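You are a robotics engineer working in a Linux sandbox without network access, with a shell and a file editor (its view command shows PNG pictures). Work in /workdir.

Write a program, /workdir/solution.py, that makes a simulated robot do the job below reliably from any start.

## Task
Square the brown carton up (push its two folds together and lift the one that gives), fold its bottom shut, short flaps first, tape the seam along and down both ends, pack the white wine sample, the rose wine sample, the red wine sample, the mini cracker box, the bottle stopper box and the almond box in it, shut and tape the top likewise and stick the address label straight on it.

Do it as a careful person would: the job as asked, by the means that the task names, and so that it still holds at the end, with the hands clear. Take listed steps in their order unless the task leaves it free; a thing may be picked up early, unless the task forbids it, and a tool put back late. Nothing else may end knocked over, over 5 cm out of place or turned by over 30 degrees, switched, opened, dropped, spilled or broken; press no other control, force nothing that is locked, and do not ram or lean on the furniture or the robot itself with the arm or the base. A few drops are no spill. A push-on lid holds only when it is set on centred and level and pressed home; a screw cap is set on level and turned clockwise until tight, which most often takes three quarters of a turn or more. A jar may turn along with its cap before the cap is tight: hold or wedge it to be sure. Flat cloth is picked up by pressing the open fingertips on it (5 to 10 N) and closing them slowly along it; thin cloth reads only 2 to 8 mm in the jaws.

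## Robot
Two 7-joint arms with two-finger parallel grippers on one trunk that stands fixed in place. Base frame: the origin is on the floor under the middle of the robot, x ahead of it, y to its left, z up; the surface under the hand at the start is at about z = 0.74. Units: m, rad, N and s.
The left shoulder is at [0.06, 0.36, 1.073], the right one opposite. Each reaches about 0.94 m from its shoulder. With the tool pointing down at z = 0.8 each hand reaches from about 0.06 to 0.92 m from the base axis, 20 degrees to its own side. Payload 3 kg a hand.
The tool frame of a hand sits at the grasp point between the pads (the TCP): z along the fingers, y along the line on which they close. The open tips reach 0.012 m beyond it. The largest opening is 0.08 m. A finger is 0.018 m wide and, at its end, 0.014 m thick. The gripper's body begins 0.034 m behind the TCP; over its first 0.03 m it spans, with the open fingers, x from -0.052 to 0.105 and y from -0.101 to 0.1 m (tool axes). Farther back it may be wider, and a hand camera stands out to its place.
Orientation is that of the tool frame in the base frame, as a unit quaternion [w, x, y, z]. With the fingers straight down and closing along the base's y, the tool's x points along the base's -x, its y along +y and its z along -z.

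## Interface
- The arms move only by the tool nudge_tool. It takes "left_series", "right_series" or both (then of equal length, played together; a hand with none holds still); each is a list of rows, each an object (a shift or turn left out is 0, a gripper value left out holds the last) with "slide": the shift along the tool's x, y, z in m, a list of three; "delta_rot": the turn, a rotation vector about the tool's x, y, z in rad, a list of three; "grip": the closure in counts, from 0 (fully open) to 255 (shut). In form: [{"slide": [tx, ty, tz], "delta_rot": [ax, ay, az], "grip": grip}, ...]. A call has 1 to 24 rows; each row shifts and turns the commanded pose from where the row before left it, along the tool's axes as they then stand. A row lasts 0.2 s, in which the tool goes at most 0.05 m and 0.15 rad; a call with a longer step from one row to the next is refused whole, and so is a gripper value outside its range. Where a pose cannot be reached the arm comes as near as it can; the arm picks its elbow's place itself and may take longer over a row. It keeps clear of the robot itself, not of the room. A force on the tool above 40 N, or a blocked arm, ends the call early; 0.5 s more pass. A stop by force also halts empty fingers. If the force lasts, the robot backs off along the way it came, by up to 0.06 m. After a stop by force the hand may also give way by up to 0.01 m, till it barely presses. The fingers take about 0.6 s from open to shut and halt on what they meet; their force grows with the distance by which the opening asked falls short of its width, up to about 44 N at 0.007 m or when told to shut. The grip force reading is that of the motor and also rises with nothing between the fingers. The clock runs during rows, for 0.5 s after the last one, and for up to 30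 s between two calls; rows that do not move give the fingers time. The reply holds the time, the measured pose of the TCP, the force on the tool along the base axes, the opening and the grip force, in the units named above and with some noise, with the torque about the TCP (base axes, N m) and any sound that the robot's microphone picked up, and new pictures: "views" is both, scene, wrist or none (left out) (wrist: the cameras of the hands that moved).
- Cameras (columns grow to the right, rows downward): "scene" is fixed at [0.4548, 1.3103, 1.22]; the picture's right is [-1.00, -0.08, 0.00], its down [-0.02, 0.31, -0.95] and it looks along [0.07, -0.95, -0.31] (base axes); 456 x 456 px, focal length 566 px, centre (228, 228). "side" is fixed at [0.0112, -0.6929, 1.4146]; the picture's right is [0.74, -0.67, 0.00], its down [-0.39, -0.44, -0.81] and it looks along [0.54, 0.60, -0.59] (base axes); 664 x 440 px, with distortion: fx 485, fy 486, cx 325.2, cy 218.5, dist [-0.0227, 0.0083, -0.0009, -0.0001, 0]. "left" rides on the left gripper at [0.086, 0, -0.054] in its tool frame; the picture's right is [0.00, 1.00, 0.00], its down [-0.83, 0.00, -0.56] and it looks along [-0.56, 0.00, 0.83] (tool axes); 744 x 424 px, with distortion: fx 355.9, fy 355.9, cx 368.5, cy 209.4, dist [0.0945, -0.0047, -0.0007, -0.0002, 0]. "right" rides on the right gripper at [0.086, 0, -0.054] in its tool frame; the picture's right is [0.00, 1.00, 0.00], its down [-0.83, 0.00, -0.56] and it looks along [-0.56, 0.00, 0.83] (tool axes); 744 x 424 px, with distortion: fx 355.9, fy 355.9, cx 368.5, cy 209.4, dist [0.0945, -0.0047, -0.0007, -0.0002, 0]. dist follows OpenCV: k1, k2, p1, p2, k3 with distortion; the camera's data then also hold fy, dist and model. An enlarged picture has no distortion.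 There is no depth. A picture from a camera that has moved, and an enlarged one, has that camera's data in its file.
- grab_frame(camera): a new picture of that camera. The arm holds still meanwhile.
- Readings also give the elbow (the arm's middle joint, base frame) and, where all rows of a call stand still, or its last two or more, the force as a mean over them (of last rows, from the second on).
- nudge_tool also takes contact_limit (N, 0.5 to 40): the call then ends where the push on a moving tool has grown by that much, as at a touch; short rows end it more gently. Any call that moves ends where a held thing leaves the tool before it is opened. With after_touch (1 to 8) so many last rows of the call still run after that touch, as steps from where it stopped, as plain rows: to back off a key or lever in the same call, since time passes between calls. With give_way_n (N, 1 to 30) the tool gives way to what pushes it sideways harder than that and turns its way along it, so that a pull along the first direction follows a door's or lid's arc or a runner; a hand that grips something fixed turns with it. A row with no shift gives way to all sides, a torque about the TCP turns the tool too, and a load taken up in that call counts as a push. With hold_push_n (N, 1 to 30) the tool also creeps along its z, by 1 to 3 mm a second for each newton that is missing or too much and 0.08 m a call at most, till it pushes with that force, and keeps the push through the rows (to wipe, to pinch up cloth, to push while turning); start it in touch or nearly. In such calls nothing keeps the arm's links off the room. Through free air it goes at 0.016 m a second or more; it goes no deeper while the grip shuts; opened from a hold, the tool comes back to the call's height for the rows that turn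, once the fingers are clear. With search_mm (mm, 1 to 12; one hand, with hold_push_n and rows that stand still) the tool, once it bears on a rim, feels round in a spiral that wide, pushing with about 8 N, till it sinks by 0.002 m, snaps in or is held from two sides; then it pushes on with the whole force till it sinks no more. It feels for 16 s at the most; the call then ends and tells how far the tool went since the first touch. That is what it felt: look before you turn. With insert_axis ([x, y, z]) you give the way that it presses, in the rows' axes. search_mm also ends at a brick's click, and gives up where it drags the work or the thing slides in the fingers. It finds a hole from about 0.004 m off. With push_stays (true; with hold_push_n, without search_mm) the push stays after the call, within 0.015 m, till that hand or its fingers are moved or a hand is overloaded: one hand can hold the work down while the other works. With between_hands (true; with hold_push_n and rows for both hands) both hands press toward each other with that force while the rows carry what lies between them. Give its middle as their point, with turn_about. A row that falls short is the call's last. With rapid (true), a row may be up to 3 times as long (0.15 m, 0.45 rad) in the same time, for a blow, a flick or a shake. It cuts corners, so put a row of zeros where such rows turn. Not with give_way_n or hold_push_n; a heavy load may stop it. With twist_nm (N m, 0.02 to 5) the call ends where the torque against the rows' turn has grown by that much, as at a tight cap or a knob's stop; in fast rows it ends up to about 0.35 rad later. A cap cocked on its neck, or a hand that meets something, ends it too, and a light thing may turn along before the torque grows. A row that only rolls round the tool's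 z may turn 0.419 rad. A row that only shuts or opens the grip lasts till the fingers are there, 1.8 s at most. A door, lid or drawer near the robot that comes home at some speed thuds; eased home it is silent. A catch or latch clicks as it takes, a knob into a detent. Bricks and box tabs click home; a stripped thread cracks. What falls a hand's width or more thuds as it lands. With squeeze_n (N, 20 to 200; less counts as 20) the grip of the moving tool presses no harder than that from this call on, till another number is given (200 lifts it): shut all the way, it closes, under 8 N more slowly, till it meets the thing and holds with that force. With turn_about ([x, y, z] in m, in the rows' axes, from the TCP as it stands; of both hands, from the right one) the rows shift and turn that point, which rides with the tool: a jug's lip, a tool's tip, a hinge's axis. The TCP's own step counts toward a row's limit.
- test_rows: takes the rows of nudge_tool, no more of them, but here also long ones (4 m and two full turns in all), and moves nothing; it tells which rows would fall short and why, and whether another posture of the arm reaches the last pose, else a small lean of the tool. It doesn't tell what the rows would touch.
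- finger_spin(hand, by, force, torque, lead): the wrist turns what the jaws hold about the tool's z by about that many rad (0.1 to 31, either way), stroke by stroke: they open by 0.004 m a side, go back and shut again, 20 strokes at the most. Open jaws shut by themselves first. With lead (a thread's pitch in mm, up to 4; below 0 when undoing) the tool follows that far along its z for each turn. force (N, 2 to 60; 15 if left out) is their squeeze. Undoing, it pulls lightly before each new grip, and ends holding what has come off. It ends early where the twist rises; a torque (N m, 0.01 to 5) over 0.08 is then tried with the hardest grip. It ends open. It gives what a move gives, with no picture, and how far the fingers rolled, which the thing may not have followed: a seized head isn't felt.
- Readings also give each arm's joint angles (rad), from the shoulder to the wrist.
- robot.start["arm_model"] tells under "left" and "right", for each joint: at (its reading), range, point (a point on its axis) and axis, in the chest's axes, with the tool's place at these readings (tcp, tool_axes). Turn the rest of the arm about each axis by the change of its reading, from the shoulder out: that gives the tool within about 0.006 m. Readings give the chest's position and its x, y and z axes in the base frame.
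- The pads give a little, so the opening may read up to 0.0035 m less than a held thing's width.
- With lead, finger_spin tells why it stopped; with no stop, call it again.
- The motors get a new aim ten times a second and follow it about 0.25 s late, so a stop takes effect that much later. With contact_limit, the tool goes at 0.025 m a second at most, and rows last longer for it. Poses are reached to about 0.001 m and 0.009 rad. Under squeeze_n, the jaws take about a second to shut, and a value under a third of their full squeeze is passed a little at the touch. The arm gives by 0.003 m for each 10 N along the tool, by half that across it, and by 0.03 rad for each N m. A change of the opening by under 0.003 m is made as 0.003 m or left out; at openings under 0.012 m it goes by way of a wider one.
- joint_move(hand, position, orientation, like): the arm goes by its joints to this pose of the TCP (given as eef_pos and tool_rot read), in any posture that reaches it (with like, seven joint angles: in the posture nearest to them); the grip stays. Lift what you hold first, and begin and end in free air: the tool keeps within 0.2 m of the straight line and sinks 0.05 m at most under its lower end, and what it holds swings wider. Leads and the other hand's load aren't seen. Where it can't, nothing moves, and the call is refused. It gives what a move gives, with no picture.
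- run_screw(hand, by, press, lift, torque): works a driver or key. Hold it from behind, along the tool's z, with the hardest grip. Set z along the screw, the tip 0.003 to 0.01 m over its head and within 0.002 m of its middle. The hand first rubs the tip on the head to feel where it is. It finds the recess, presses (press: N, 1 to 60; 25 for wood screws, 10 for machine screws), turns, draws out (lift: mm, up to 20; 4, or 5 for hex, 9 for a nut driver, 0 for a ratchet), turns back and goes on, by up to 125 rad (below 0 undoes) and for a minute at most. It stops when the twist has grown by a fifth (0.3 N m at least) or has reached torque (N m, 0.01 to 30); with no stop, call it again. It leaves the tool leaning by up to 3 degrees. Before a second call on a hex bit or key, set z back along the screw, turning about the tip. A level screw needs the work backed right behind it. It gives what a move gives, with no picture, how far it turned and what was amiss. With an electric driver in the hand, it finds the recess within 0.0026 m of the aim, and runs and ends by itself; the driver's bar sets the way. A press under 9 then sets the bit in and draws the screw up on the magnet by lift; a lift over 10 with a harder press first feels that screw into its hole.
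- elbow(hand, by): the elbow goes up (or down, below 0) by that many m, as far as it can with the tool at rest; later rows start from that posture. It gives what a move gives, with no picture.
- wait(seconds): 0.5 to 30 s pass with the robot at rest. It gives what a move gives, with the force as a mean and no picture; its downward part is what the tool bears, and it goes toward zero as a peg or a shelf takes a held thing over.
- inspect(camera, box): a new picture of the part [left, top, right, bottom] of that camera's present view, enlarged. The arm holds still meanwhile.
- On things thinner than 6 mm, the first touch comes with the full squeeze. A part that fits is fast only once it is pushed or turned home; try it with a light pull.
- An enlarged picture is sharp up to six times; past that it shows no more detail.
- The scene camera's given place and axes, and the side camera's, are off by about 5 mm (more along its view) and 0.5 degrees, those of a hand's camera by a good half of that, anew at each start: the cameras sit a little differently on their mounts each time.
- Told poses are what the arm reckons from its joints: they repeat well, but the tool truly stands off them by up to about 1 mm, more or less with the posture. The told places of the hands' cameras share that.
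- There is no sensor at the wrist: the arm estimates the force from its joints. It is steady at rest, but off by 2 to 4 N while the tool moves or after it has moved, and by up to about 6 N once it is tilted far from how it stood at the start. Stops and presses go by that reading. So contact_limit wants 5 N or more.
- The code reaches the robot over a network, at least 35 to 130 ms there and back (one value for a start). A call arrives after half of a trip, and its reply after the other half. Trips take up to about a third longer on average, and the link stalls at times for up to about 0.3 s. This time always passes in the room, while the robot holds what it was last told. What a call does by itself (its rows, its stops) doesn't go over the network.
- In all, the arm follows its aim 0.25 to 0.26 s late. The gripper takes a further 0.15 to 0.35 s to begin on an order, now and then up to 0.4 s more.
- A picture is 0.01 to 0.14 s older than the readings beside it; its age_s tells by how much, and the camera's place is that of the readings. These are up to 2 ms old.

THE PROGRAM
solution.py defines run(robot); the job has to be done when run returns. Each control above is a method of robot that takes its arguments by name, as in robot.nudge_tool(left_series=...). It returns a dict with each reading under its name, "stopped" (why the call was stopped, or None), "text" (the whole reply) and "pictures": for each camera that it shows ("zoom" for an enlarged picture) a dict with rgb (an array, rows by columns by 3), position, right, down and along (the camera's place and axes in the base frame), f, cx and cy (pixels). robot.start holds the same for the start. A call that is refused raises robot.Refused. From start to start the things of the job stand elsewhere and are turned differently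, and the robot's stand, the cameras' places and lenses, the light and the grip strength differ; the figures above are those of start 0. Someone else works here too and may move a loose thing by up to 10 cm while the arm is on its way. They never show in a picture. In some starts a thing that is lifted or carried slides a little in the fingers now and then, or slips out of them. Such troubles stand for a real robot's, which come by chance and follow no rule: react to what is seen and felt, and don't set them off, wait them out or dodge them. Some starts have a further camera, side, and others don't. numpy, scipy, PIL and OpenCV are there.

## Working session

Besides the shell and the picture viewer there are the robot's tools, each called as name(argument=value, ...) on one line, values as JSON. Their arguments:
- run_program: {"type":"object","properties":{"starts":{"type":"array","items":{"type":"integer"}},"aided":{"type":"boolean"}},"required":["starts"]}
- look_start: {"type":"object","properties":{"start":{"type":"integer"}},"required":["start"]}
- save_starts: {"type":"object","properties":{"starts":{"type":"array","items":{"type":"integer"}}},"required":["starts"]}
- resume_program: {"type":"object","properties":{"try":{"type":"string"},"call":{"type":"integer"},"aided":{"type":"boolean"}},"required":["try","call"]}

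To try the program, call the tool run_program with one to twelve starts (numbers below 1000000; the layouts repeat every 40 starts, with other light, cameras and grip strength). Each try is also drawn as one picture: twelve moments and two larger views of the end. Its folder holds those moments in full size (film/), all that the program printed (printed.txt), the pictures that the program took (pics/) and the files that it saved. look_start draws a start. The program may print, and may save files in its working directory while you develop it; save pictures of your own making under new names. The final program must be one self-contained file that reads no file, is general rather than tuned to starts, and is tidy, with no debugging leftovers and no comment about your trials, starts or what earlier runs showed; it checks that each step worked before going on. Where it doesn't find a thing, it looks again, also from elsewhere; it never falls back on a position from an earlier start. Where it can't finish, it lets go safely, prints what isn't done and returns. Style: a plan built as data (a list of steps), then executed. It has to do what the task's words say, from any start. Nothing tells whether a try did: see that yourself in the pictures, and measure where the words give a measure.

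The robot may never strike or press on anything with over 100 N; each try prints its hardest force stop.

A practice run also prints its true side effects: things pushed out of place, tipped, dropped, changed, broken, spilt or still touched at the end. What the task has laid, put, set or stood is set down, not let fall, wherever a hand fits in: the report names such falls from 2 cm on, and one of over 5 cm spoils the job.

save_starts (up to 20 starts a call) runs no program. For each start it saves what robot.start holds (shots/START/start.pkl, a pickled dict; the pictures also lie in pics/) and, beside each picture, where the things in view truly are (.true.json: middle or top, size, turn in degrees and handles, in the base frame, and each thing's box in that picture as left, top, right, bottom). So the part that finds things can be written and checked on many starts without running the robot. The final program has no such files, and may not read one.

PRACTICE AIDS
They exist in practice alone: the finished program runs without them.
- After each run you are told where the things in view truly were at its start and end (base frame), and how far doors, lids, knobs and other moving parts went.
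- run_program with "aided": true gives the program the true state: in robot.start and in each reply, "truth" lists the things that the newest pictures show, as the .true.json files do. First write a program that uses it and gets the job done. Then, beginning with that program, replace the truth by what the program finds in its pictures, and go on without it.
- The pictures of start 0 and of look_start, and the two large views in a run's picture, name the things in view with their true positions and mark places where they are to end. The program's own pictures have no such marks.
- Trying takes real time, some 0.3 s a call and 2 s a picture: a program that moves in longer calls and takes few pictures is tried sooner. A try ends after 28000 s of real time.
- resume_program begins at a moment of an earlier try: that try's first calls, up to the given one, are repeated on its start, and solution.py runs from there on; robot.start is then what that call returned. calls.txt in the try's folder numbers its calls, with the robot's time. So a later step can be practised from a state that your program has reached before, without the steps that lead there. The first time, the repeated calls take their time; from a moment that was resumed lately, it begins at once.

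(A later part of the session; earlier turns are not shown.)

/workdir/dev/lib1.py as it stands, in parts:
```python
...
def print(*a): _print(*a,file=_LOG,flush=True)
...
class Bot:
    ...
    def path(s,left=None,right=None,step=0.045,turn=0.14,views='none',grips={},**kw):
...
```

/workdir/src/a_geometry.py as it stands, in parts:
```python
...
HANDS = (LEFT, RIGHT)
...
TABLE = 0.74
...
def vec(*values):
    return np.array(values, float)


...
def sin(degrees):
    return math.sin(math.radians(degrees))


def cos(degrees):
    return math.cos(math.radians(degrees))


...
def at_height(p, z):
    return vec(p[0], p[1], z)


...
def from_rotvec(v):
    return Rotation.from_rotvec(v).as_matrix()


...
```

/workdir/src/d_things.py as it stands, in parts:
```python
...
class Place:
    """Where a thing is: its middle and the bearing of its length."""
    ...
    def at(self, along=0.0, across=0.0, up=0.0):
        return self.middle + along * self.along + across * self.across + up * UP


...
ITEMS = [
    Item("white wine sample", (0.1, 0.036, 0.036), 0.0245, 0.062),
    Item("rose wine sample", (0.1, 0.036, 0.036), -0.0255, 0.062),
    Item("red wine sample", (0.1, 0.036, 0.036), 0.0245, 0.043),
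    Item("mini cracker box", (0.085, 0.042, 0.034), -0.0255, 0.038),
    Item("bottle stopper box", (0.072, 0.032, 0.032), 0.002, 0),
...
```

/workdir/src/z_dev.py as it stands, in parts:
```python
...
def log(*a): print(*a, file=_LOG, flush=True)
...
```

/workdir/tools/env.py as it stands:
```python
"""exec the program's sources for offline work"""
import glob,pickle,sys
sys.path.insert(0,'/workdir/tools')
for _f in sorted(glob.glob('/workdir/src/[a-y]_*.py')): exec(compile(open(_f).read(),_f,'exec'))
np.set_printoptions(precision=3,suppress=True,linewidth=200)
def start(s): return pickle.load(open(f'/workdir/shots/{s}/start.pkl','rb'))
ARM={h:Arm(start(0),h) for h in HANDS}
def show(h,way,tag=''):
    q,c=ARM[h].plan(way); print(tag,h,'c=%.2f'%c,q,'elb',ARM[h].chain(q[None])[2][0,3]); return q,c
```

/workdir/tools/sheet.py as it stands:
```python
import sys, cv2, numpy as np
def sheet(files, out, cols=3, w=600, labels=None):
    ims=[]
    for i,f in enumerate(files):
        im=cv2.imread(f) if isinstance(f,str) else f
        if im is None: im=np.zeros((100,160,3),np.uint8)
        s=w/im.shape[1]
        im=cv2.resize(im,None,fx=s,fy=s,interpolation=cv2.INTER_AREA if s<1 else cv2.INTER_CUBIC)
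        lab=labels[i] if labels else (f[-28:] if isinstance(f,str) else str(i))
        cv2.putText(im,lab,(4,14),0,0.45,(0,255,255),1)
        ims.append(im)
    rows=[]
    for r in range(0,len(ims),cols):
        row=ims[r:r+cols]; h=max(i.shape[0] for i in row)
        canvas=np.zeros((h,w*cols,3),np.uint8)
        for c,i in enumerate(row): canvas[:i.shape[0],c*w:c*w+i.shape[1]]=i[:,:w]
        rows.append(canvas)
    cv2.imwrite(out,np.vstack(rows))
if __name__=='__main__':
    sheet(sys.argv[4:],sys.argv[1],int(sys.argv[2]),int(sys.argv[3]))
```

run_program(starts=[106,107,108,109], aided=true)

```text
start 106: the program ran to its end; ended at 37 s after 31 calls; force stops 0; side effects: none; picture: runs/063_start106/film.png
truly, at the start (base frame, m): brown carton middle [0.562, 0.106, 0.742], turned -83.0 degrees; white wine sample middle [0.537, 0.508, 0.758], turned -75.0 degrees; brown carton inside top [0.518, 0.101, 0.828], turned -83.0 degrees; rose wine sample middle [0.773, 0.346, 0.758], turned -88.0 degrees; red wine sample middle [0.821, 0.036, 0.758], turned -115.0 degrees; mini cracker box middle [0.483, 0.377, 0.757], turned -174.0 degrees; bottle stopper box middle [0.599, 0.316, 0.756], turned -96.0 degrees; almond box middle [0.674, 0.493, 0.755], turned -118.0 degrees; address label middle [0.732, -0.449, 0.815], turned -63.0 degrees; brown carton back bottom flap middle [0.49, -0.074, 0.752], turned to 0.0 degrees (shut 90.0, open 0.0); brown carton right bottom flap middle [0.498, -0.108, 0.745], turned to -0.0 degrees (shut 90.0, open 0.0); brown carton back wall middle [0.583, -0.063, 0.752], turned to 178.0 degrees (shut 90.0, open 0.0); brown carton right wall middle [0.587, -0.098, 0.745], turned to 2.0 degrees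 (shut 90.0, open 0.0); brown carton back top flap middle [0.676, -0.051, 0.752], turned to 0.0 degrees (shut 90.0, open 0.0); brown carton right top flap middle [0.676, -0.087, 0.745], turned to -0.0 degrees (shut 90.0, open 0.0); brown carton front bottom flap middle [0.469, 0.095, 0.742], turned to 0.0 degrees (shut 90.0, open 0.0)
truly, at the end (base frame, m): white wine sample middle [0.537, 0.508, 0.758], turned -75.0 degrees; brown carton inside top [0.518, 0.101, 0.828], turned -83.0 degrees; rose wine sample middle [0.773, 0.346, 0.758], turned -88.0 degrees; red wine sample middle [0.821, 0.036, 0.758], turned -115.0 degrees; mini cracker box middle [0.483, 0.377, 0.757], turned -174.0 degrees; bottle stopper box middle [0.599, 0.316, 0.756], turned -96.0 degrees; almond box middle [0.674, 0.493, 0.755], turned -118.0 degrees; address label middle [0.732, -0.449, 0.815], turned -63.0 degrees; brown carton left top flap middle [0.647, 0.152, 0.749], turned to 0.0 degrees (shut 90.0, open 0.0); brown carton left wall middle [0.558, 0.141, 0.749], turned to 2.0 degrees (shut 90.0, open 0.0); brown carton front top flap middle [0.656, 0.117, 0.742], turned to 0.0 degrees (shut 90.0, open 0.0)
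truly, parts that move: brown carton back bottom flap turns from 90 (shut) to 0 (open) degrees: 0 at the start, 0 to 0 on the way, 0 at the end; brown carton right bottom flap turns from 90 (shut) to 0 (open) degrees: -0 at the start, -0 to -0 on the way, -0 at the end; brown carton back wall turns from 90 (shut) to 0 (open) degrees: 178 at the start, 178 to 178 on the way, 178 at the end; brown carton right wall turns from 90 (shut) to 0 (open) degrees: 2 at the start, 2 to 2 on the way, 2 at the end; brown carton back top flap turns from 90 (shut) to 0 (open) degrees: 0 at the start, 0 to 0 on the way, 0 at the end; brown carton right top flap turns from 90 (shut) to 0 (open) degrees: -0 at the start, -0 to -0 on the way, -0 at the end; brown carton front bottom flap turns from 90 (shut) to 0 (open) degrees: 0 at the start, 0 to 0 on the way, 0 at the end; brown carton left wall turns from 90 (shut) to 0 (open) degrees: 2 at the start, 2 to 2 on the way, 2 at the end

start 107: the program ran to its end; ended at 35 s after 31 calls; force stops 0; side effects: none; picture: runs/063_start107/film.png
truly, at the start (base frame, m): brown carton middle [0.604, 0.0, 0.742], turned -104.0 degrees; white wine sample middle [0.601, 0.374, 0.758], turned 34.0 degrees; brown carton inside top [0.56, 0.011, 0.828], turned -104.0 degrees; rose wine sample middle [0.642, 0.18, 0.758], turned -119.0 degrees; red wine sample middle [0.851, -0.031, 0.758], turned -148.0 degrees; mini cracker box middle [0.54, 0.281, 0.757], turned 22.0 degrees; bottle stopper box middle [0.734, 0.285, 0.756], turned 115.0 degrees; almond box middle [0.789, 0.146, 0.755], turned 14.0 degrees; address label middle [0.508, -0.537, 0.815], turned -104.0 degrees; brown carton back bottom flap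 middle [0.472, -0.142, 0.752], turned to 0.0 degrees (shut 90.0, open 0.0); brown carton right bottom flap middle [0.467, -0.177, 0.745], turned to -0.0 degrees (shut 90.0, open 0.0); brown carton back wall middle [0.563, -0.165, 0.752], turned to 178.0 degrees (shut 90.0, open 0.0); brown carton back top flap middle [0.654, -0.187, 0.752], turned to 0.0 degrees (shut 90.0, open 0.0); red tape gun middle [0.529, -0.383, 0.769], turned -14.0 degrees; brown carton front bottom flap middle [0.512, 0.023, 0.742], turned to 0.0 degrees (shut 90.0, open 0.0); brown carton left bottom flap middle [0.525, 0.056, 0.749], turned to 0.0 degrees (shut 90.0, open 0.0)
truly, at the end (base frame, m): brown carton middle [0.604, 0.0, 0.742], turned -104.0 degrees; white wine sample middle [0.601, 0.374, 0.758], turned 34.0 degrees; brown carton inside top [0.56, 0.011, 0.828], turned -104.0 degrees; rose wine sample middle [0.642, 0.18, 0.758], turned -119.0 degrees; red wine sample middle [0.851, -0.031, 0.758], turned -148.0 degrees; mini cracker box middle [0.54, 0.281, 0.757], turned 22.0 degrees; bottle stopper box middle [0.734, 0.285, 0.756], turned 115.0 degrees; almond box middle [0.789, 0.146, 0.755], turned 14.0 degrees; address label middle [0.508, -0.537, 0.815], turned -104.0 degrees; brown carton left top flap middle [0.699, 0.013, 0.749], turned to 0.0 degrees (shut 90.0, open 0.0); brown carton left wall middle [0.612, 0.034, 0.749], turned to 2.0 degrees (shut 90.0, open 0.0); brown carton front top flap middle [0.695, -0.022, 0.742], turned to 0.0 degrees (shut 90.0, open 0.0); brown carton left bottom flap middle [0.525, 0.056, 0.749], turned to 0.0 degrees (shut 90.0, open 0.0); label feeder middle [0.533, -0.544, 0.777], turned -104.0 degrees; red tape gun middle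 [0.529, -0.383, 0.769], turned -14.0 degrees; brown carton front bottom flap middle [0.512, 0.023, 0.742], turned to 0.0 degrees (shut 90.0, open 0.0)
truly, parts that move: brown carton back bottom flap turns from 90 (shut) to 0 (open) degrees: 0 at the start, 0 to 0 on the way, 0 at the end; brown carton right bottom flap turns from 90 (shut) to 0 (open) degrees: -0 at the start, -0 to -0 on the way, -0 at the end; brown carton back wall turns from 90 (shut) to 0 (open) degrees: 178 at the start, 178 to 178 on the way, 178 at the end; brown carton back top flap turns from 90 (shut) to 0 (open) degrees: 0 at the start, 0 to 0 on the way, 0 at the end; brown carton front bottom flap turns from 90 (shut) to 0 (open) degrees: 0 at the start, 0 to 0 on the way, 0 at the end; brown carton left bottom flap turns from 90 (shut) to 0 (open) degrees: 0 at the start, 0 to 0 on the way, 0 at the end; brown carton right wall turns from 90 (shut) to 0 (open) degrees: 2 at the start, 2 to 2 on the way, 2 at the end; brown carton right top flap turns from 90 (shut) to 0 (open) degrees: -0 at the start, -0 to -0 on the way, -0 at the end

start 108: the program ran to its end; ended at 41 s after 31 calls; force stops 0; side effects: none; picture: runs/063_start108/film.png
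truly, at the start (base frame, m): brown carton middle [0.573, -0.004, 0.742], turned -21.0 degrees; white wine sample middle [0.663, 0.487, 0.758], turned -134.0 degrees; brown carton inside top [0.557, -0.046, 0.828], turned -21.0 degrees; rose wine sample middle [0.696, 0.252, 0.758], turned 155.0 degrees; red wine sample middle [0.757, 0.353, 0.758], turned 122.0 degrees; mini cracker box middle [0.556, 0.279, 0.757], turned 60.0 degrees; bottle stopper box middle [0.44, 0.164, 0.756], turned -57.0 degrees; almond box middle [0.48, 0.442, 0.755], turned -49.0 degrees; address label middle [0.649, -0.495, 0.815], turned -88.0 degrees; brown carton back bottom flap middle [0.697, -0.154, 0.752], turned to 0.0 degrees (shut 90.0, open 0.0); brown carton right bottom flap middle [0.732, -0.163, 0.745], turned to -0.0 degrees (shut 90.0, open 0.0); brown carton back wall middle [0.732, -0.066, 0.752], turned to 178.0 degrees (shut 90.0, open 0.0); brown carton front bottom flap middle [0.539, -0.092, 0.742], turned to 0.0 degrees (shut 90.0, open 0.0); brown carton left bottom flap middle [0.508, -0.075, 0.749], turned to 0.0 degrees (shut 90.0, open 0.0); red tape gun middle [0.678, -0.314, 0.769], turned -17.0 degrees; brown carton left wall middle [0.541, 0.008, 0.749], turned to 2.0 degrees (shut 90.0, open 0.0)
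truly, at the end (base frame, m): brown carton middle [0.573, -0.004, 0.742], turned -21.0 degrees; white wine sample middle [0.663, 0.487, 0.758], turned -134.0 degrees; brown carton inside top [0.557, -0.046, 0.828], turned -21.0 degrees; rose wine sample middle [0.696, 0.252, 0.758], turned 155.0 degrees; red wine sample middle [0.757, 0.353, 0.758], turned 122.0 degrees; mini cracker box middle [0.556, 0.279, 0.757], turned 60.0 degrees; bottle stopper box middle [0.44, 0.164, 0.756], turned -57.0 degrees; almond box middle [0.48, 0.442, 0.755], turned -49.0 degrees; address label middle [0.649, -0.495, 0.815], turned -88.0 degrees; brown carton left top flap middle [0.574, 0.092, 0.749], turned to 0.0 degrees (shut 90.0, open 0.0); brown carton front top flap middle [0.608, 0.083, 0.742], turned to 0.0 degrees (shut 90.0, open 0.0); label feeder middle [0.675, -0.494, 0.777], turned -88.0 degrees
truly, parts that move: brown carton back bottom flap turns from 90 (shut) to 0 (open) degrees: 0 at the start, 0 to 0 on the way, 0 at the end; brown carton right bottom flap turns from 90 (shut) to 0 (open) degrees: -0 at the start, -0 to -0 on the way, -0 at the end; brown carton back wall turns from 90 (shut) to 0 (open) degrees: 178 at the start, 178 to 178 on the way, 178 at the end; brown carton front bottom flap turns from 90 (shut) to 0 (open) degrees: 0 at the start, 0 to 0 on the way, 0 at the end; brown carton left bottom flap turns from 90 (shut) to 0 (open) degrees: 0 at the start, 0 to 0 on the way, 0 at the end; brown carton left wall turns from 90 (shut) to 0 (open) degrees: 2 at the start, 2 to 2 on the way, 2 at the end; brown carton left top flap turns from 90 (shut) to 0 (open) degrees: 0 at the start, 0 to 0 on the way, 0 at the end; brown carton front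 top flap turns from 90 (shut) to 0 (open) degrees: 0 at the start, 0 to 0 on the way, 0 at the end

start 109: the program ran to its end; ended at 14 s after 14 calls; force stops 0; side effects: none; picture: runs/063_start109/film.png
truly, at the start (base frame, m): brown carton middle [0.566, 0.17, 0.742], turned 25.0 degrees; white wine sample middle [0.48, 0.389, 0.758], turned 180.0 degrees; brown carton inside top [0.585, 0.13, 0.828], turned 25.0 degrees; rose wine sample middle [0.375, 0.556, 0.758], turned 11.0 degrees; red wine sample middle [0.635, 0.408, 0.758], turned 7.0 degrees; mini cracker box middle [0.41, 0.471, 0.757], turned 6.0 degrees; bottle stopper box middle [0.601, 0.518, 0.756], turned -30.0 degrees; almond box middle [0.739, 0.479, 0.755], turned 2.0 degrees; address label middle [0.753, -0.302, 0.815], turned -104.0 degrees; brown carton front top flap middle [0.527, 0.255, 0.742], turned to 0.0 degrees (shut 90.0, open 0.0); brown carton left top flap middle [0.496, 0.237, 0.749], turned to 0.0 degrees (shut 90.0, open 0.0); brown carton back top flap middle [0.68, 0.327, 0.752], turned to 0.0 degrees (shut 90.0, open 0.0); brown carton right top flap middle [0.714, 0.339, 0.745], turned to -0.0 degrees (shut 90.0, open 0.0); brown carton left bottom flap middle [0.573, 0.074, 0.749], turned to 0.0 degrees (shut 90.0, open 0.0); brown carton left wall middle [0.535, 0.155, 0.749], turned to 2.0 degrees (shut 90.0, open 0.0); brown carton front bottom flap middle [0.606, 0.085, 0.742], turned to 0.0 degrees (shut 90.0, open 0.0)
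truly, at the end (base frame, m): white wine sample middle [0.48, 0.389, 0.758], turned 180.0 degrees; brown carton inside top [0.585, 0.13, 0.828], turned 25.0 degrees; rose wine sample middle [0.375, 0.556, 0.758], turned 11.0 degrees; red wine sample middle [0.635, 0.408, 0.758], turned 7.0 degrees; mini cracker box middle [0.41, 0.471, 0.757], turned 6.0 degrees; bottle stopper box middle [0.601, 0.518, 0.756], turned -30.0 degrees; almond box middle [0.739, 0.479, 0.755], turned 2.0 degrees; address label middle [0.753, -0.302, 0.815], turned -104.0 degrees
truly, parts that move: brown carton front top flap turns from 90 (shut) to 0 (open) degrees: 0 at the start, 0 to 0 on the way, 0 at the end; brown carton left top flap turns from 90 (shut) to 0 (open) degrees: 0 at the start, 0 to 0 on the way, 0 at the end; brown carton back top flap turns from 90 (shut) to 0 (open) degrees: 0 at the start, 0 to 0 on the way, 0 at the end; brown carton right top flap turns from 90 (shut) to 0 (open) degrees: -0 at the start, -0 to -0 on the way, -0 at the end; brown carton left bottom flap turns from 90 (shut) to 0 (open) degrees: 0 at the start, 0 to 0 on the way, 0 at the end; brown carton left wall turns from 90 (shut) to 0 (open) degrees: 2 at the start, 2 to 2 on the way, 2 at the end; brown carton front bottom flap turns from 90 (shut) to 0 (open) degrees: 0 at the start, 0 to 0 on the way, 0 at the end; brown carton back wall turns from 90 (shut) to 0 (open) degrees: 178 at the start, 178 to 178 on the way, 178 at the end
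```

```bash
cd /workdir; tail -5 runs/063_start109/log.txt; mkdir -p data; for s in $(seq 80 109); do cp runs/06?_start$s/shots.pkl data/survey$((s-80)).pkl; rm -r runs/06?_start$s/pics runs/06?_start$s/shots.pkl runs/06?_start$s/film; done; cat > /tmp/t.py <<'EOF'
import pickle,cv2,numpy as np,sys
sys.path.insert(0,'/workdir/tools')
from sheet import sheet
ims=[]
for s in range(30):
    d=pickle.load(open(f'/workdir/data/survey{s}.pkl','rb'))
    T=d['truth']
    miss=[n for n in ('red tape gun','carton leaflet','label feeder') if n not in T]
    if miss: print(s,miss)
    if s==0: print(T['carton leaflet'],T['label feeder'],{k:v for k,v in d['shots'][0]['pic'].items() if k!='rgb'})
    ims.append(cv2.imdecode(d['shots'][s%2]['pic']['rgb'],1)[:,:,::-1].copy())
sheet(ims,'/workdir/view/a.png',5,320)
EOF
python3 /tmp/t.py
```

```text
  File "solution.py", line 959, in exp
    g = TRUTH['red tape gun']; rig.move(RIGHT, moved(gun_grasp(Place(vec(*g['centre']), g['yaw'])), 0.22 * UP)); snap(RIGHT, 'gun')
        ~~~~~^^^^^^^^^^^^^^^^
KeyError: 'red tape gun'

{'name': 'carton leaflet', 'centre': [1.002, 0.003, 0.873], 'size': [0.42, 0.193, 0.265], 'yaw': -101.0, 'tilt': 0, 'foot_top_z': [0.74, 1.005]} {'name': 'label feeder', 'centre': [0.452, -0.445, 0.777], 'size': [0.12, 0.118, 0.075], 'yaw': -63.0, 'tilt': 0, 'foot_top_z': [0.74, 0.815]} {'position': array([0.4305, 0.2509, 1.2944]), 'right': array([-3.2e-03,  1.0e+00,  1.0e-04]), 'down': array([0.9439, 0.003 , 0.3304]), 'along': array([ 0.3304,  0.0012, -0.9439]), 'f': 355.9, 'cx': 368.5, 'cy': 209.4, 'fy': 355.9, 'dist': array([ 0.0945, -0.0047, -0.0007, -0.0002,  0.    ]), 'model': 'radial', 'age_s': 0.021}
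2 ['carton leaflet']
9 ['carton leaflet']
12 ['carton leaflet']
13 ['carton leaflet']
20 ['carton leaflet']
21 ['carton leaflet']
25 ['carton leaflet']
27 ['carton leaflet']
28 ['carton leaflet']
29 ['red tape gun', 'carton leaflet']
```

View /workdir/view/a.png

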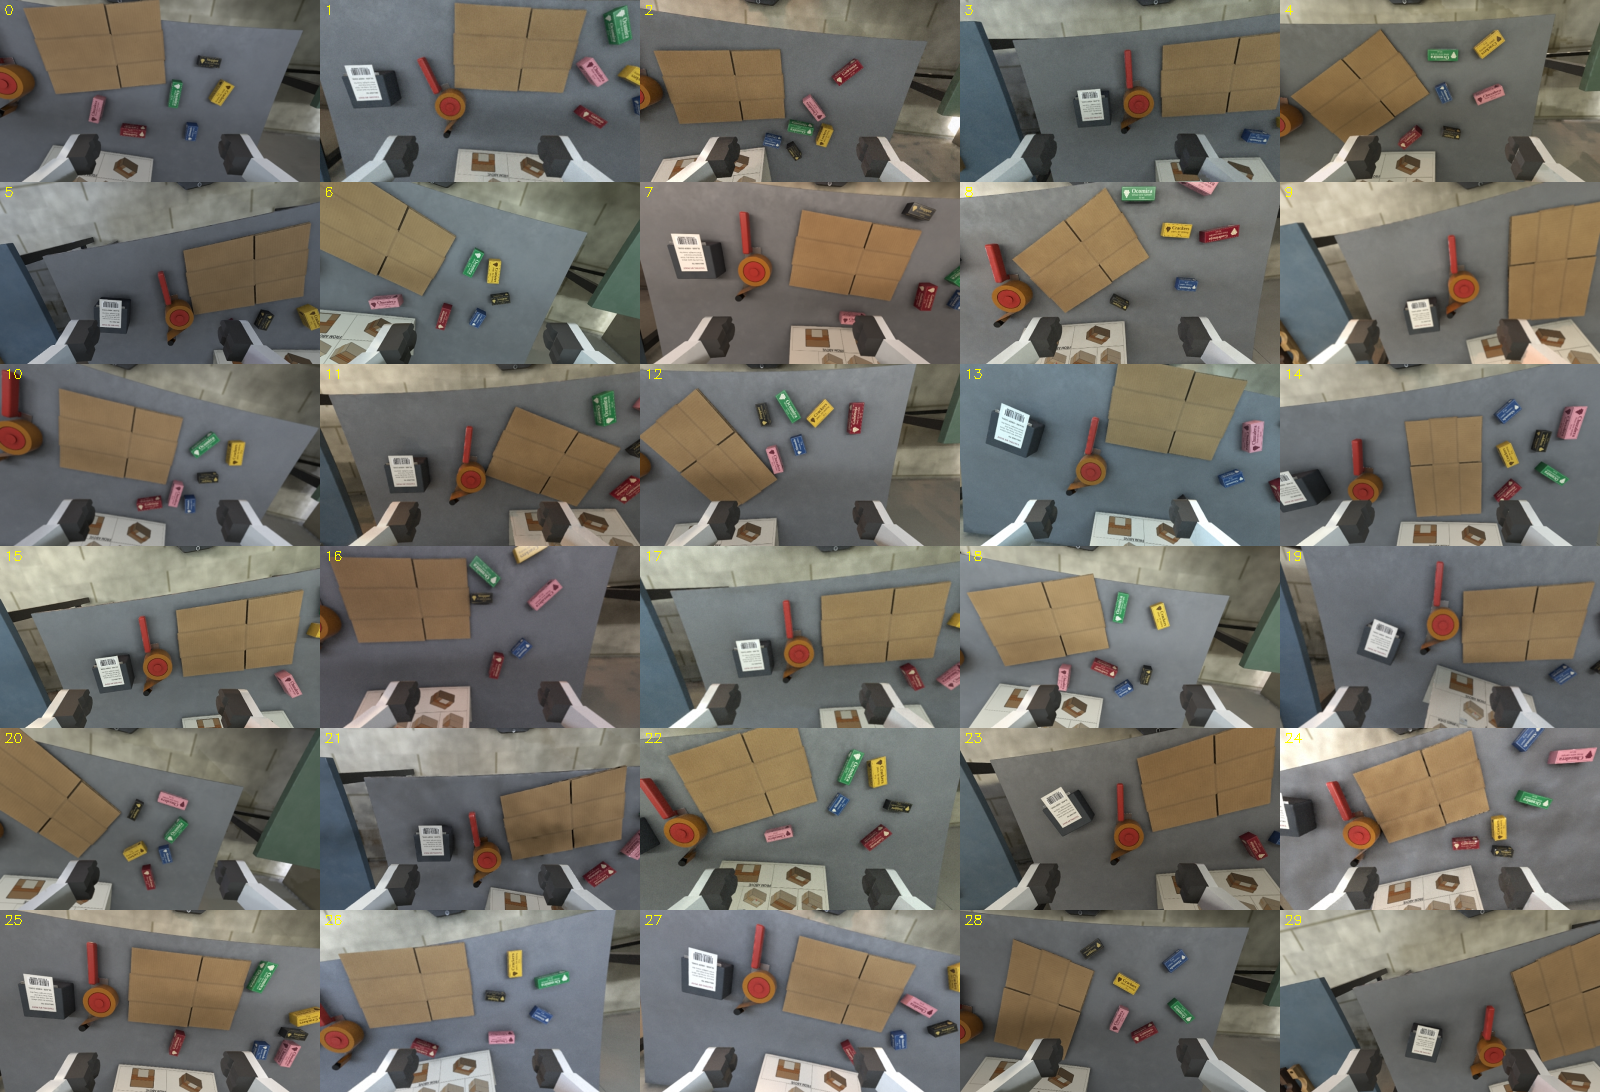

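```bash
cd /workdir
cat > src/e_views.py <<'EOF'

# ---------------------------------------------------------------- pictures

def tones(rgb):
    """Lightness, red against green and green against blue, all as logarithms."""
    r, g, b = np.moveaxis(np.log(rgb.astype(np.float32) + 12), -1, 0)
    return np.stack([(r + g + b) / 3, r - g, g - b], -1)


class View:
    """A picture from a hand's camera."""

    def __init__(self, hand, picture):
        self.hand, self.picture = hand, picture
        self.tones = tones(cv2.GaussianBlur(picture["rgb"], (0, 0), 0.7))
        self.clear = np.ones(self.tones.shape[:2], np.float32)
        self.table = np.zeros(3, np.float32)
        self.mount(np.zeros(6))

    def mount(self, error):
        """Corrects the camera's told place by a shift and a turn in its own axes."""
        told = np.column_stack([self.picture[axis] for axis in ("right", "down", "along")])
        self.position = self.picture["position"] + told @ error[:3]
        self.axes = told @ from_rotvec(error[3:])

    def pixels(self, points):
        local = (points - self.position) @ self.axes
        x, y = np.moveaxis(np.clip(local[..., :2] / np.maximum(local[..., 2:], 1e-3), -2, 2), -1, 0)
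        k1, k2, p1, p2, k3 = self.picture.get("dist", np.zeros(5))
        square = np.minimum(x * x + y * y, 2)
        stretch = 1 + square * (k1 + square * (k2 + square * k3))
        u = x * stretch + 2 * p1 * x * y + p2 * (square + 2 * x * x)
        v = y * stretch + 2 * p2 * x * y + p1 * (square + 2 * y * y)
        f = self.picture["f"]
        return np.stack([self.picture["cx"] + f * u, self.picture["cy"] + self.picture.get("fy", f) * v], -1)

    def rays(self, pixels):
        """Unit directions in the camera's axes."""
        f = self.picture["f"]
        lens = np.array([[f, 0, self.picture["cx"]], [0, self.picture.get("fy", f), self.picture["cy"]], [0, 0, 1]])
        flat = cv2.undistortPoints(pixels[:, None], lens, np.array(self.picture.get("dist", np.zeros(5)), float))[:, 0]
        rays = np.column_stack([flat, np.ones(len(flat))])
        return rays / np.linalg.norm(rays, axis=1, keepdims=True)

    def hide(self, middles, radii):
        """Marks what balls cover as not to be looked at."""
        depths = (middles - self.position) @ self.axes[:, 2]
        ranges = np.linalg.norm(middles - self.position, axis=1)
        for pixel, depth, reach, radius in zip(self.pixels(middles), depths, ranges, radii):
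            if depth > 0.45 * reach > radius / 2:
                size = self.picture["f"] * (radius + 0.005) * reach / depth ** 2
                cv2.circle(self.clear, np.round(pixel).astype(int).tolist(), round(size), 0, -1)


def sampled(image, pixels):
    """An image's values at a table of pixels, zero outside of it."""
    return cv2.remap(image, pixels.astype(np.float32), None, cv2.INTER_LINEAR)
EOF
git -C /workdir status >/dev/null 2>&1 || true
mv src/e_eyes.py src/f_eyes.py
cat > tools/data.py <<'EOF'
exec(open('/workdir/tools/env.py').read())
def load(name):
    d=pickle.load(open(name if isinstance(name,str) else f'/workdir/data/survey{name}.pkl','rb'))
    for s in d['shots']: s['pic']['rgb']=cv2.imdecode(s['pic']['rgb'],1)
    return d['shots'],d['truth']
def place(t,turn=0): return Place(vec(*t['centre']),t['yaw']+turn)
EOF
cat > /tmp/t.py <<'EOF'
exec(open('/workdir/tools/data.py').read())
import collections
C=collections.defaultdict(list); var=[]
rng=np.random.default_rng(0)
for s in range(29):
    shots,T=load(s)
    V=[View(x['hand'],x['pic']) for x in shots]
    def pts(pl,a0,a1,b0,b1,z): return np.array([at_height(pl.at(rng.uniform(a0,a1),rng.uniform(b0,b1)),z) for _ in range(60)])
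    P={i.name:pts(place(T[i.name]),-i.size[0]*.47,i.size[0]*.47,-i.size[1]*.43,i.size[1]*.43,TABLE+i.size[2]) for i in ITEMS}
    P['carton']=pts(place(T['brown carton']),-.11,.28,-.13,.13,.75); g=place(T['red tape gun'])
    P['handle']=pts(g,-.15,-.04,-.025,-.011,.78); P['core']=pts(g,.015,.055,-.01,.03,.795)
    P['roll']=np.array([at_height(g.at(.036+.046*cos(a),.009+.046*sin(a)),.793) for a in range(0,360,6)])
    P['label']=pts(place(T['address label'],90),-.054,.054,-.035,.035,.815)
    P['feeder']=pts(place(T['label feeder'],90),-.04,.05,.044,.054,.812)
    grid=np.stack(np.meshgrid(np.arange(.45,.85,.01),np.arange(-.55,.55,.01),[TABLE]),-1).reshape(-1,3)
    def get(v,p):
        px=v.pixels(p); ok=(px[:,0]>2)&(px[:,0]<740)&(px[:,1]>2)&(px[:,1]<295)
        return sampled(v.tones,px[None])[0][ok]
    tab={h:np.median(np.vstack([get(v,grid) for v in V[:8] if v.hand==h]),0) for h in HANDS}
    for h in HANDS:
        a=np.vstack([get(v,grid) for v in V[:8] if v.hand==h])
        for _ in range(3): tab[h]=np.median(a[np.linalg.norm(a[:,1:]-tab[h][1:],axis=1)<.12],0)
        C['table abs'].append(tab[h][None]); C['table'].append(a[np.linalg.norm(a[:,1:]-tab[h][1:],axis=1)<.12]-tab[h])
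    for v in V:
        for n,p in P.items(): C[n].append(get(v,p)-tab[v.hand])
for n,c in C.items():
    c=np.vstack(c); print('%-20s'%n,*(np.round(np.percentile(c[:,k],[3,15,50,85,97]),2) for k in range(3)))
EOF
python3 /tmp/t.py
```

```text
table abs            [4.62 4.66 4.73 4.84 4.94] [-0.09 -0.06 -0.02  0.01  0.06] [-0.09 -0.06 -0.01  0.04  0.06]
table                [-0.49 -0.18  0.    0.12  0.35] [-0.03 -0.01  0.    0.01  0.04] [-0.03 -0.01  0.    0.01  0.05]
white wine sample    [-0.44 -0.29  0.03  0.47  0.71] [-0.87 -0.71 -0.39 -0.12 -0.01] [0.04 0.13 0.29 0.44 0.49]
rose wine sample     [-0.4   0.03  0.29  0.43  0.53] [0.21 0.35 0.37 0.44 0.59] [-0.12 -0.07 -0.04 -0.03 -0.01]
red wine sample      [-0.66 -0.54 -0.32  0.13  0.49] [0.1  0.31 0.65 0.92 1.13] [-0.24 -0.11 -0.    0.11  0.18]
mini cracker box     [-0.49 -0.07  0.15  0.32  0.61] [0.06 0.15 0.19 0.21 0.27] [0.2  0.58 0.86 0.95 1.01]
bottle stopper box   [-0.97 -0.82 -0.53 -0.02  0.32] [-0.01  0.02  0.06  0.1   0.12] [0.01 0.06 0.18 0.36 0.49]
almond box           [-0.49 -0.38 -0.17  0.24  0.55] [-0.4  -0.3  -0.18 -0.05  0.01] [-0.43 -0.37 -0.25 -0.08  0.04]
carton               [-0.19 -0.06  0.04  0.12  0.18] [0.17 0.19 0.21 0.22 0.22] [0.27 0.31 0.32 0.34 0.35]
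handle               [-0.49 -0.33 -0.18  0.03  0.2 ] [0.5  0.64 0.85 0.95 0.99] [-0.19  0.04  0.08  0.12  0.14]
core                 [-0.68 -0.49 -0.37 -0.24 -0.06] [0.7  0.9  0.97 1.   1.06] [0.02 0.09 0.13 0.16 0.18]
roll                 [-0.38 -0.29 -0.2  -0.1   0.03] [0.21 0.38 0.41 0.42 0.43] [0.39 0.67 0.75 0.79 0.82]
label                [0.15 0.4  0.61 0.73 0.8 ] [-0.09  0.01  0.02  0.04  0.08] [-0.25  0.02  0.05  0.06  0.08]
feeder               [-0.63 -0.52 -0.4  -0.26 -0.18] [-0.24 -0.06 -0.04 -0.03 -0.01] [-0.34 -0.04 -0.03 -0.01  0.  ]
```

```bash
cd /workdir && wc -l src/*.py && cat src/a_geometry.py src/b_arm.py
```

```text
   97 src/a_geometry.py
   87 src/b_arm.py
  134 src/c_rig.py
   44 src/d_things.py
   57 src/e_views.py
   34 src/f_eyes.py
   93 src/g_square.py
   90 src/h_flaps.py
   87 src/i_tape.py
  109 src/j_pack.py
   77 src/k_label.py
   30 src/x_plan.py
   59 src/z_dev.py
  998 total
"""Square up a flat carton, tape its bottom, pack six things, tape its top and label it."""
import math
from dataclasses import dataclass, field

import cv2
import numpy as np
from scipy.optimize import least_squares
from scipy.spatial.transform import Rotation

LEFT, RIGHT = "left", "right"
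HANDS = (LEFT, RIGHT)
OTHER = {LEFT: RIGHT, RIGHT: LEFT}
SIDE = {LEFT: 1.0, RIGHT: -1.0}
AHEAD, ACROSS, UP = np.eye(3)
TABLE = 0.74


class Trouble(Exception):
    """A step did not do what it should."""


# ---------------------------------------------------------------- geometry
# Angles are in degrees unless a name says otherwise. A pose is (position, rotation matrix).

def vec(*values):
    return np.array(values, float)


def unit(v):
    return np.asarray(v, float) / np.linalg.norm(v)


def sin(degrees):
    return math.sin(math.radians(degrees))


def cos(degrees):
    return math.cos(math.radians(degrees))


def heading(degrees):
    return vec(cos(degrees), sin(degrees), 0)


def bearing(v):
    return math.degrees(math.atan2(v[1], v[0]))


def wrap(degrees, period=360):
    return (degrees + period / 2) % period - period / 2


def at_height(p, z):
    return vec(p[0], p[1], z)


def turn(axis, degrees):
    return Rotation.from_rotvec(unit(axis) * math.radians(degrees)).as_matrix()


def from_rotvec(v):
    return Rotation.from_rotvec(v).as_matrix()


def to_rotvec(matrix):
    return Rotation.from_matrix(matrix).as_rotvec()


def aimed(fingers, camera):
    """The tool's rotation with the fingers along one direction and the camera toward another."""
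    z = unit(fingers)
    x = unit(camera - z * (camera @ z))
    return np.column_stack([x, np.cross(z, x), z])


def leaning(toward, degrees, camera):
    """The tool pointing down, its wrist leaning toward a level direction."""
    return aimed(-UP * cos(degrees) - toward * sin(degrees), camera)


def moved(pose, shift):
    return pose[0] + shift, pose[1]


def between(a, b, share):
    return a[0] + (b[0] - a[0]) * share, a[1] @ from_rotvec(to_rotvec(a[1].T @ b[1]) * share)


def apart(a, b):
    """The distance (m) and the angle (rad) between two poses."""
    return np.linalg.norm(a[0] - b[0]), np.linalg.norm(to_rotvec(a[1].T @ b[1]))


def span(first, last, step):
    """Values after the first up to the last, at most a step apart."""
    return np.linspace(first, last, max(1, math.ceil(abs(last - first) / step - 1e-9)) + 1)[1:]


# ---------------------------------------------------------------- arm kinematics

class Arm:
    """The kinematics of one arm, worked out for many postures at once."""

    def __init__(self, start, hand):
        model = start["arm_model"][hand]
        origin, axes = np.array(start["chest position"]), np.array(start["chest axes"]).T
        self.side = SIDE[hand]
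        self.zero = np.array(model["at"])
        self.low, self.high = np.array(model["range"]).T
        self.points = np.array(model["point"]) @ axes.T + origin
        self.axes = np.array([unit(axes @ axis) for axis in model["axis"]])
        self.tcp = axes @ model["tcp"] + origin
        self.tool = axes @ np.array(model["tool_axes"]).T
        self.cross = np.array([np.cross(axis, -np.eye(3)) for axis in self.axes])
        low = vec(-1.6, -1.2, -1.8, 0.6, -2.4, 0.2, self.low[6])
        high = vec(1.6, 1.4, 1.8, 2.8, 2.4, 2.6, self.high[6])
        self.seeds = np.random.default_rng(0).uniform(low, high, (120, 7))

    def chain(self, q):
        """The tool's positions and rotations, and each joint's point and axis."""
        rotation, offset = np.tile(np.eye(3), (len(q), 1, 1)), np.zeros((len(q), 3))
        points, axes = [], []
        for i, k in enumerate(self.cross):
            point = rotation @ self.points[i] + offset
            points.append(point)
            axes.append(rotation @ self.axes[i])
            angle = (q[:, i] - self.zero[i])[:, None, None]
            rotation = rotation @ (np.eye(3) + np.sin(angle) * k + (1 - np.cos(angle)) * (k @ k))
            offset = point - rotation @ self.points[i]
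        return rotation @ self.tcp + offset, rotation @ self.tool, np.stack(points, 1), np.stack(axes, 1)

    def room(self, q):
        return np.minimum(q - self.low, self.high - q)

    def solve(self, q, pose, rounds):
        """Postures near q that reach the pose, easing off the joint limits, and what each misses it by."""
        for _ in range(rounds):
            p, rotation, points, axes = self.chain(q)
            error = np.hstack([pose[0] - p, 0.3 * to_rotvec(pose[1] @ rotation.transpose(0, 2, 1))])
            jacobian = np.concatenate([np.cross(axes, p[:, None] - points), 0.3 * axes], 2)
            damping = 1e-4 + 0.3 * (error ** 2).sum(1)
            square = jacobian.transpose(0, 2, 1) @ jacobian + damping[:, None, None] * np.eye(6)
            ease = 0.2 * np.sign(self.low + self.high - 2 * q) * np.maximum(0, 0.4 - self.room(q))
            rest = error - np.einsum("nji,nj->ni", jacobian, ease)
            step = ease + (jacobian @ np.linalg.solve(square, rest[..., None]))[..., 0]
            q = np.clip(q + step, self.low, self.high)
        return q, np.linalg.norm(error, axis=1)

    def balls(self, q):
        """The middles of balls that fill the arm from its elbow to its hand."""
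        p, rotation, points, _ = self.chain(q)
        elbow, wrist = points[:, 3], points[:, 5]
        forearm = [elbow + (wrist - elbow) * share for share in np.linspace(0, 1, 6)]
        hand = [p - rotation[:, :, 2] * back for back in (0.24, 0.17, 0.1)]
        return np.stack(forearm + hand, 1)

    def comfort(self, q, miss, others):
        """Above zero for postures that reach with room at the joints and keep out of the other arm's way."""
        balls = self.balls(q)
        elbow = balls[:, 0]
        cramped = (np.maximum(0, 1.05 - elbow[:, 2]) * 4 + np.maximum(0, 0.16 - self.side * elbow[:, 1]) * 3
                   + np.maximum(0, -0.12 - elbow[:, 0]) * 3)
        if others is not None:
            gap = np.linalg.norm(balls[:, :6, None] - others, axis=3).min((1, 2))
            cramped += np.maximum(0, 0.19 - gap) * 6
        return np.minimum(self.room(q).min(1), 0.45) - cramped - 100 * np.maximum(0, miss - 0.001)

    def plan(self, way, now=None, others=None):
        """The best posture in which to begin a way of poses, and its least comfort along the way."""
        q, miss = self.solve(self.seeds if now is None else np.vstack([now, self.seeds]), way[0], 30)
        score = self.comfort(q, miss, others)
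        kept = np.argsort(-score)[:40]
        first, q, score = q[kept], q[kept], score[kept]
        for a, b in zip(way, way[1:]):
            distance, angle = apart(a, b)
            for share in span(0, 1, 1 / max(1, distance / 0.08, angle / 0.3)):
                q, miss = self.solve(q, between(a, b, share), 5)
                score = np.minimum(score, self.comfort(q, miss, others))
        effort = 0.02 * np.abs(first[:, [0, 2, 4]]).sum(1)
        if now is not None:
            effort += 0.02 * np.abs(first - now).sum(1)
        best = np.argmax(score - effort)
        return first[best], score[best]
```

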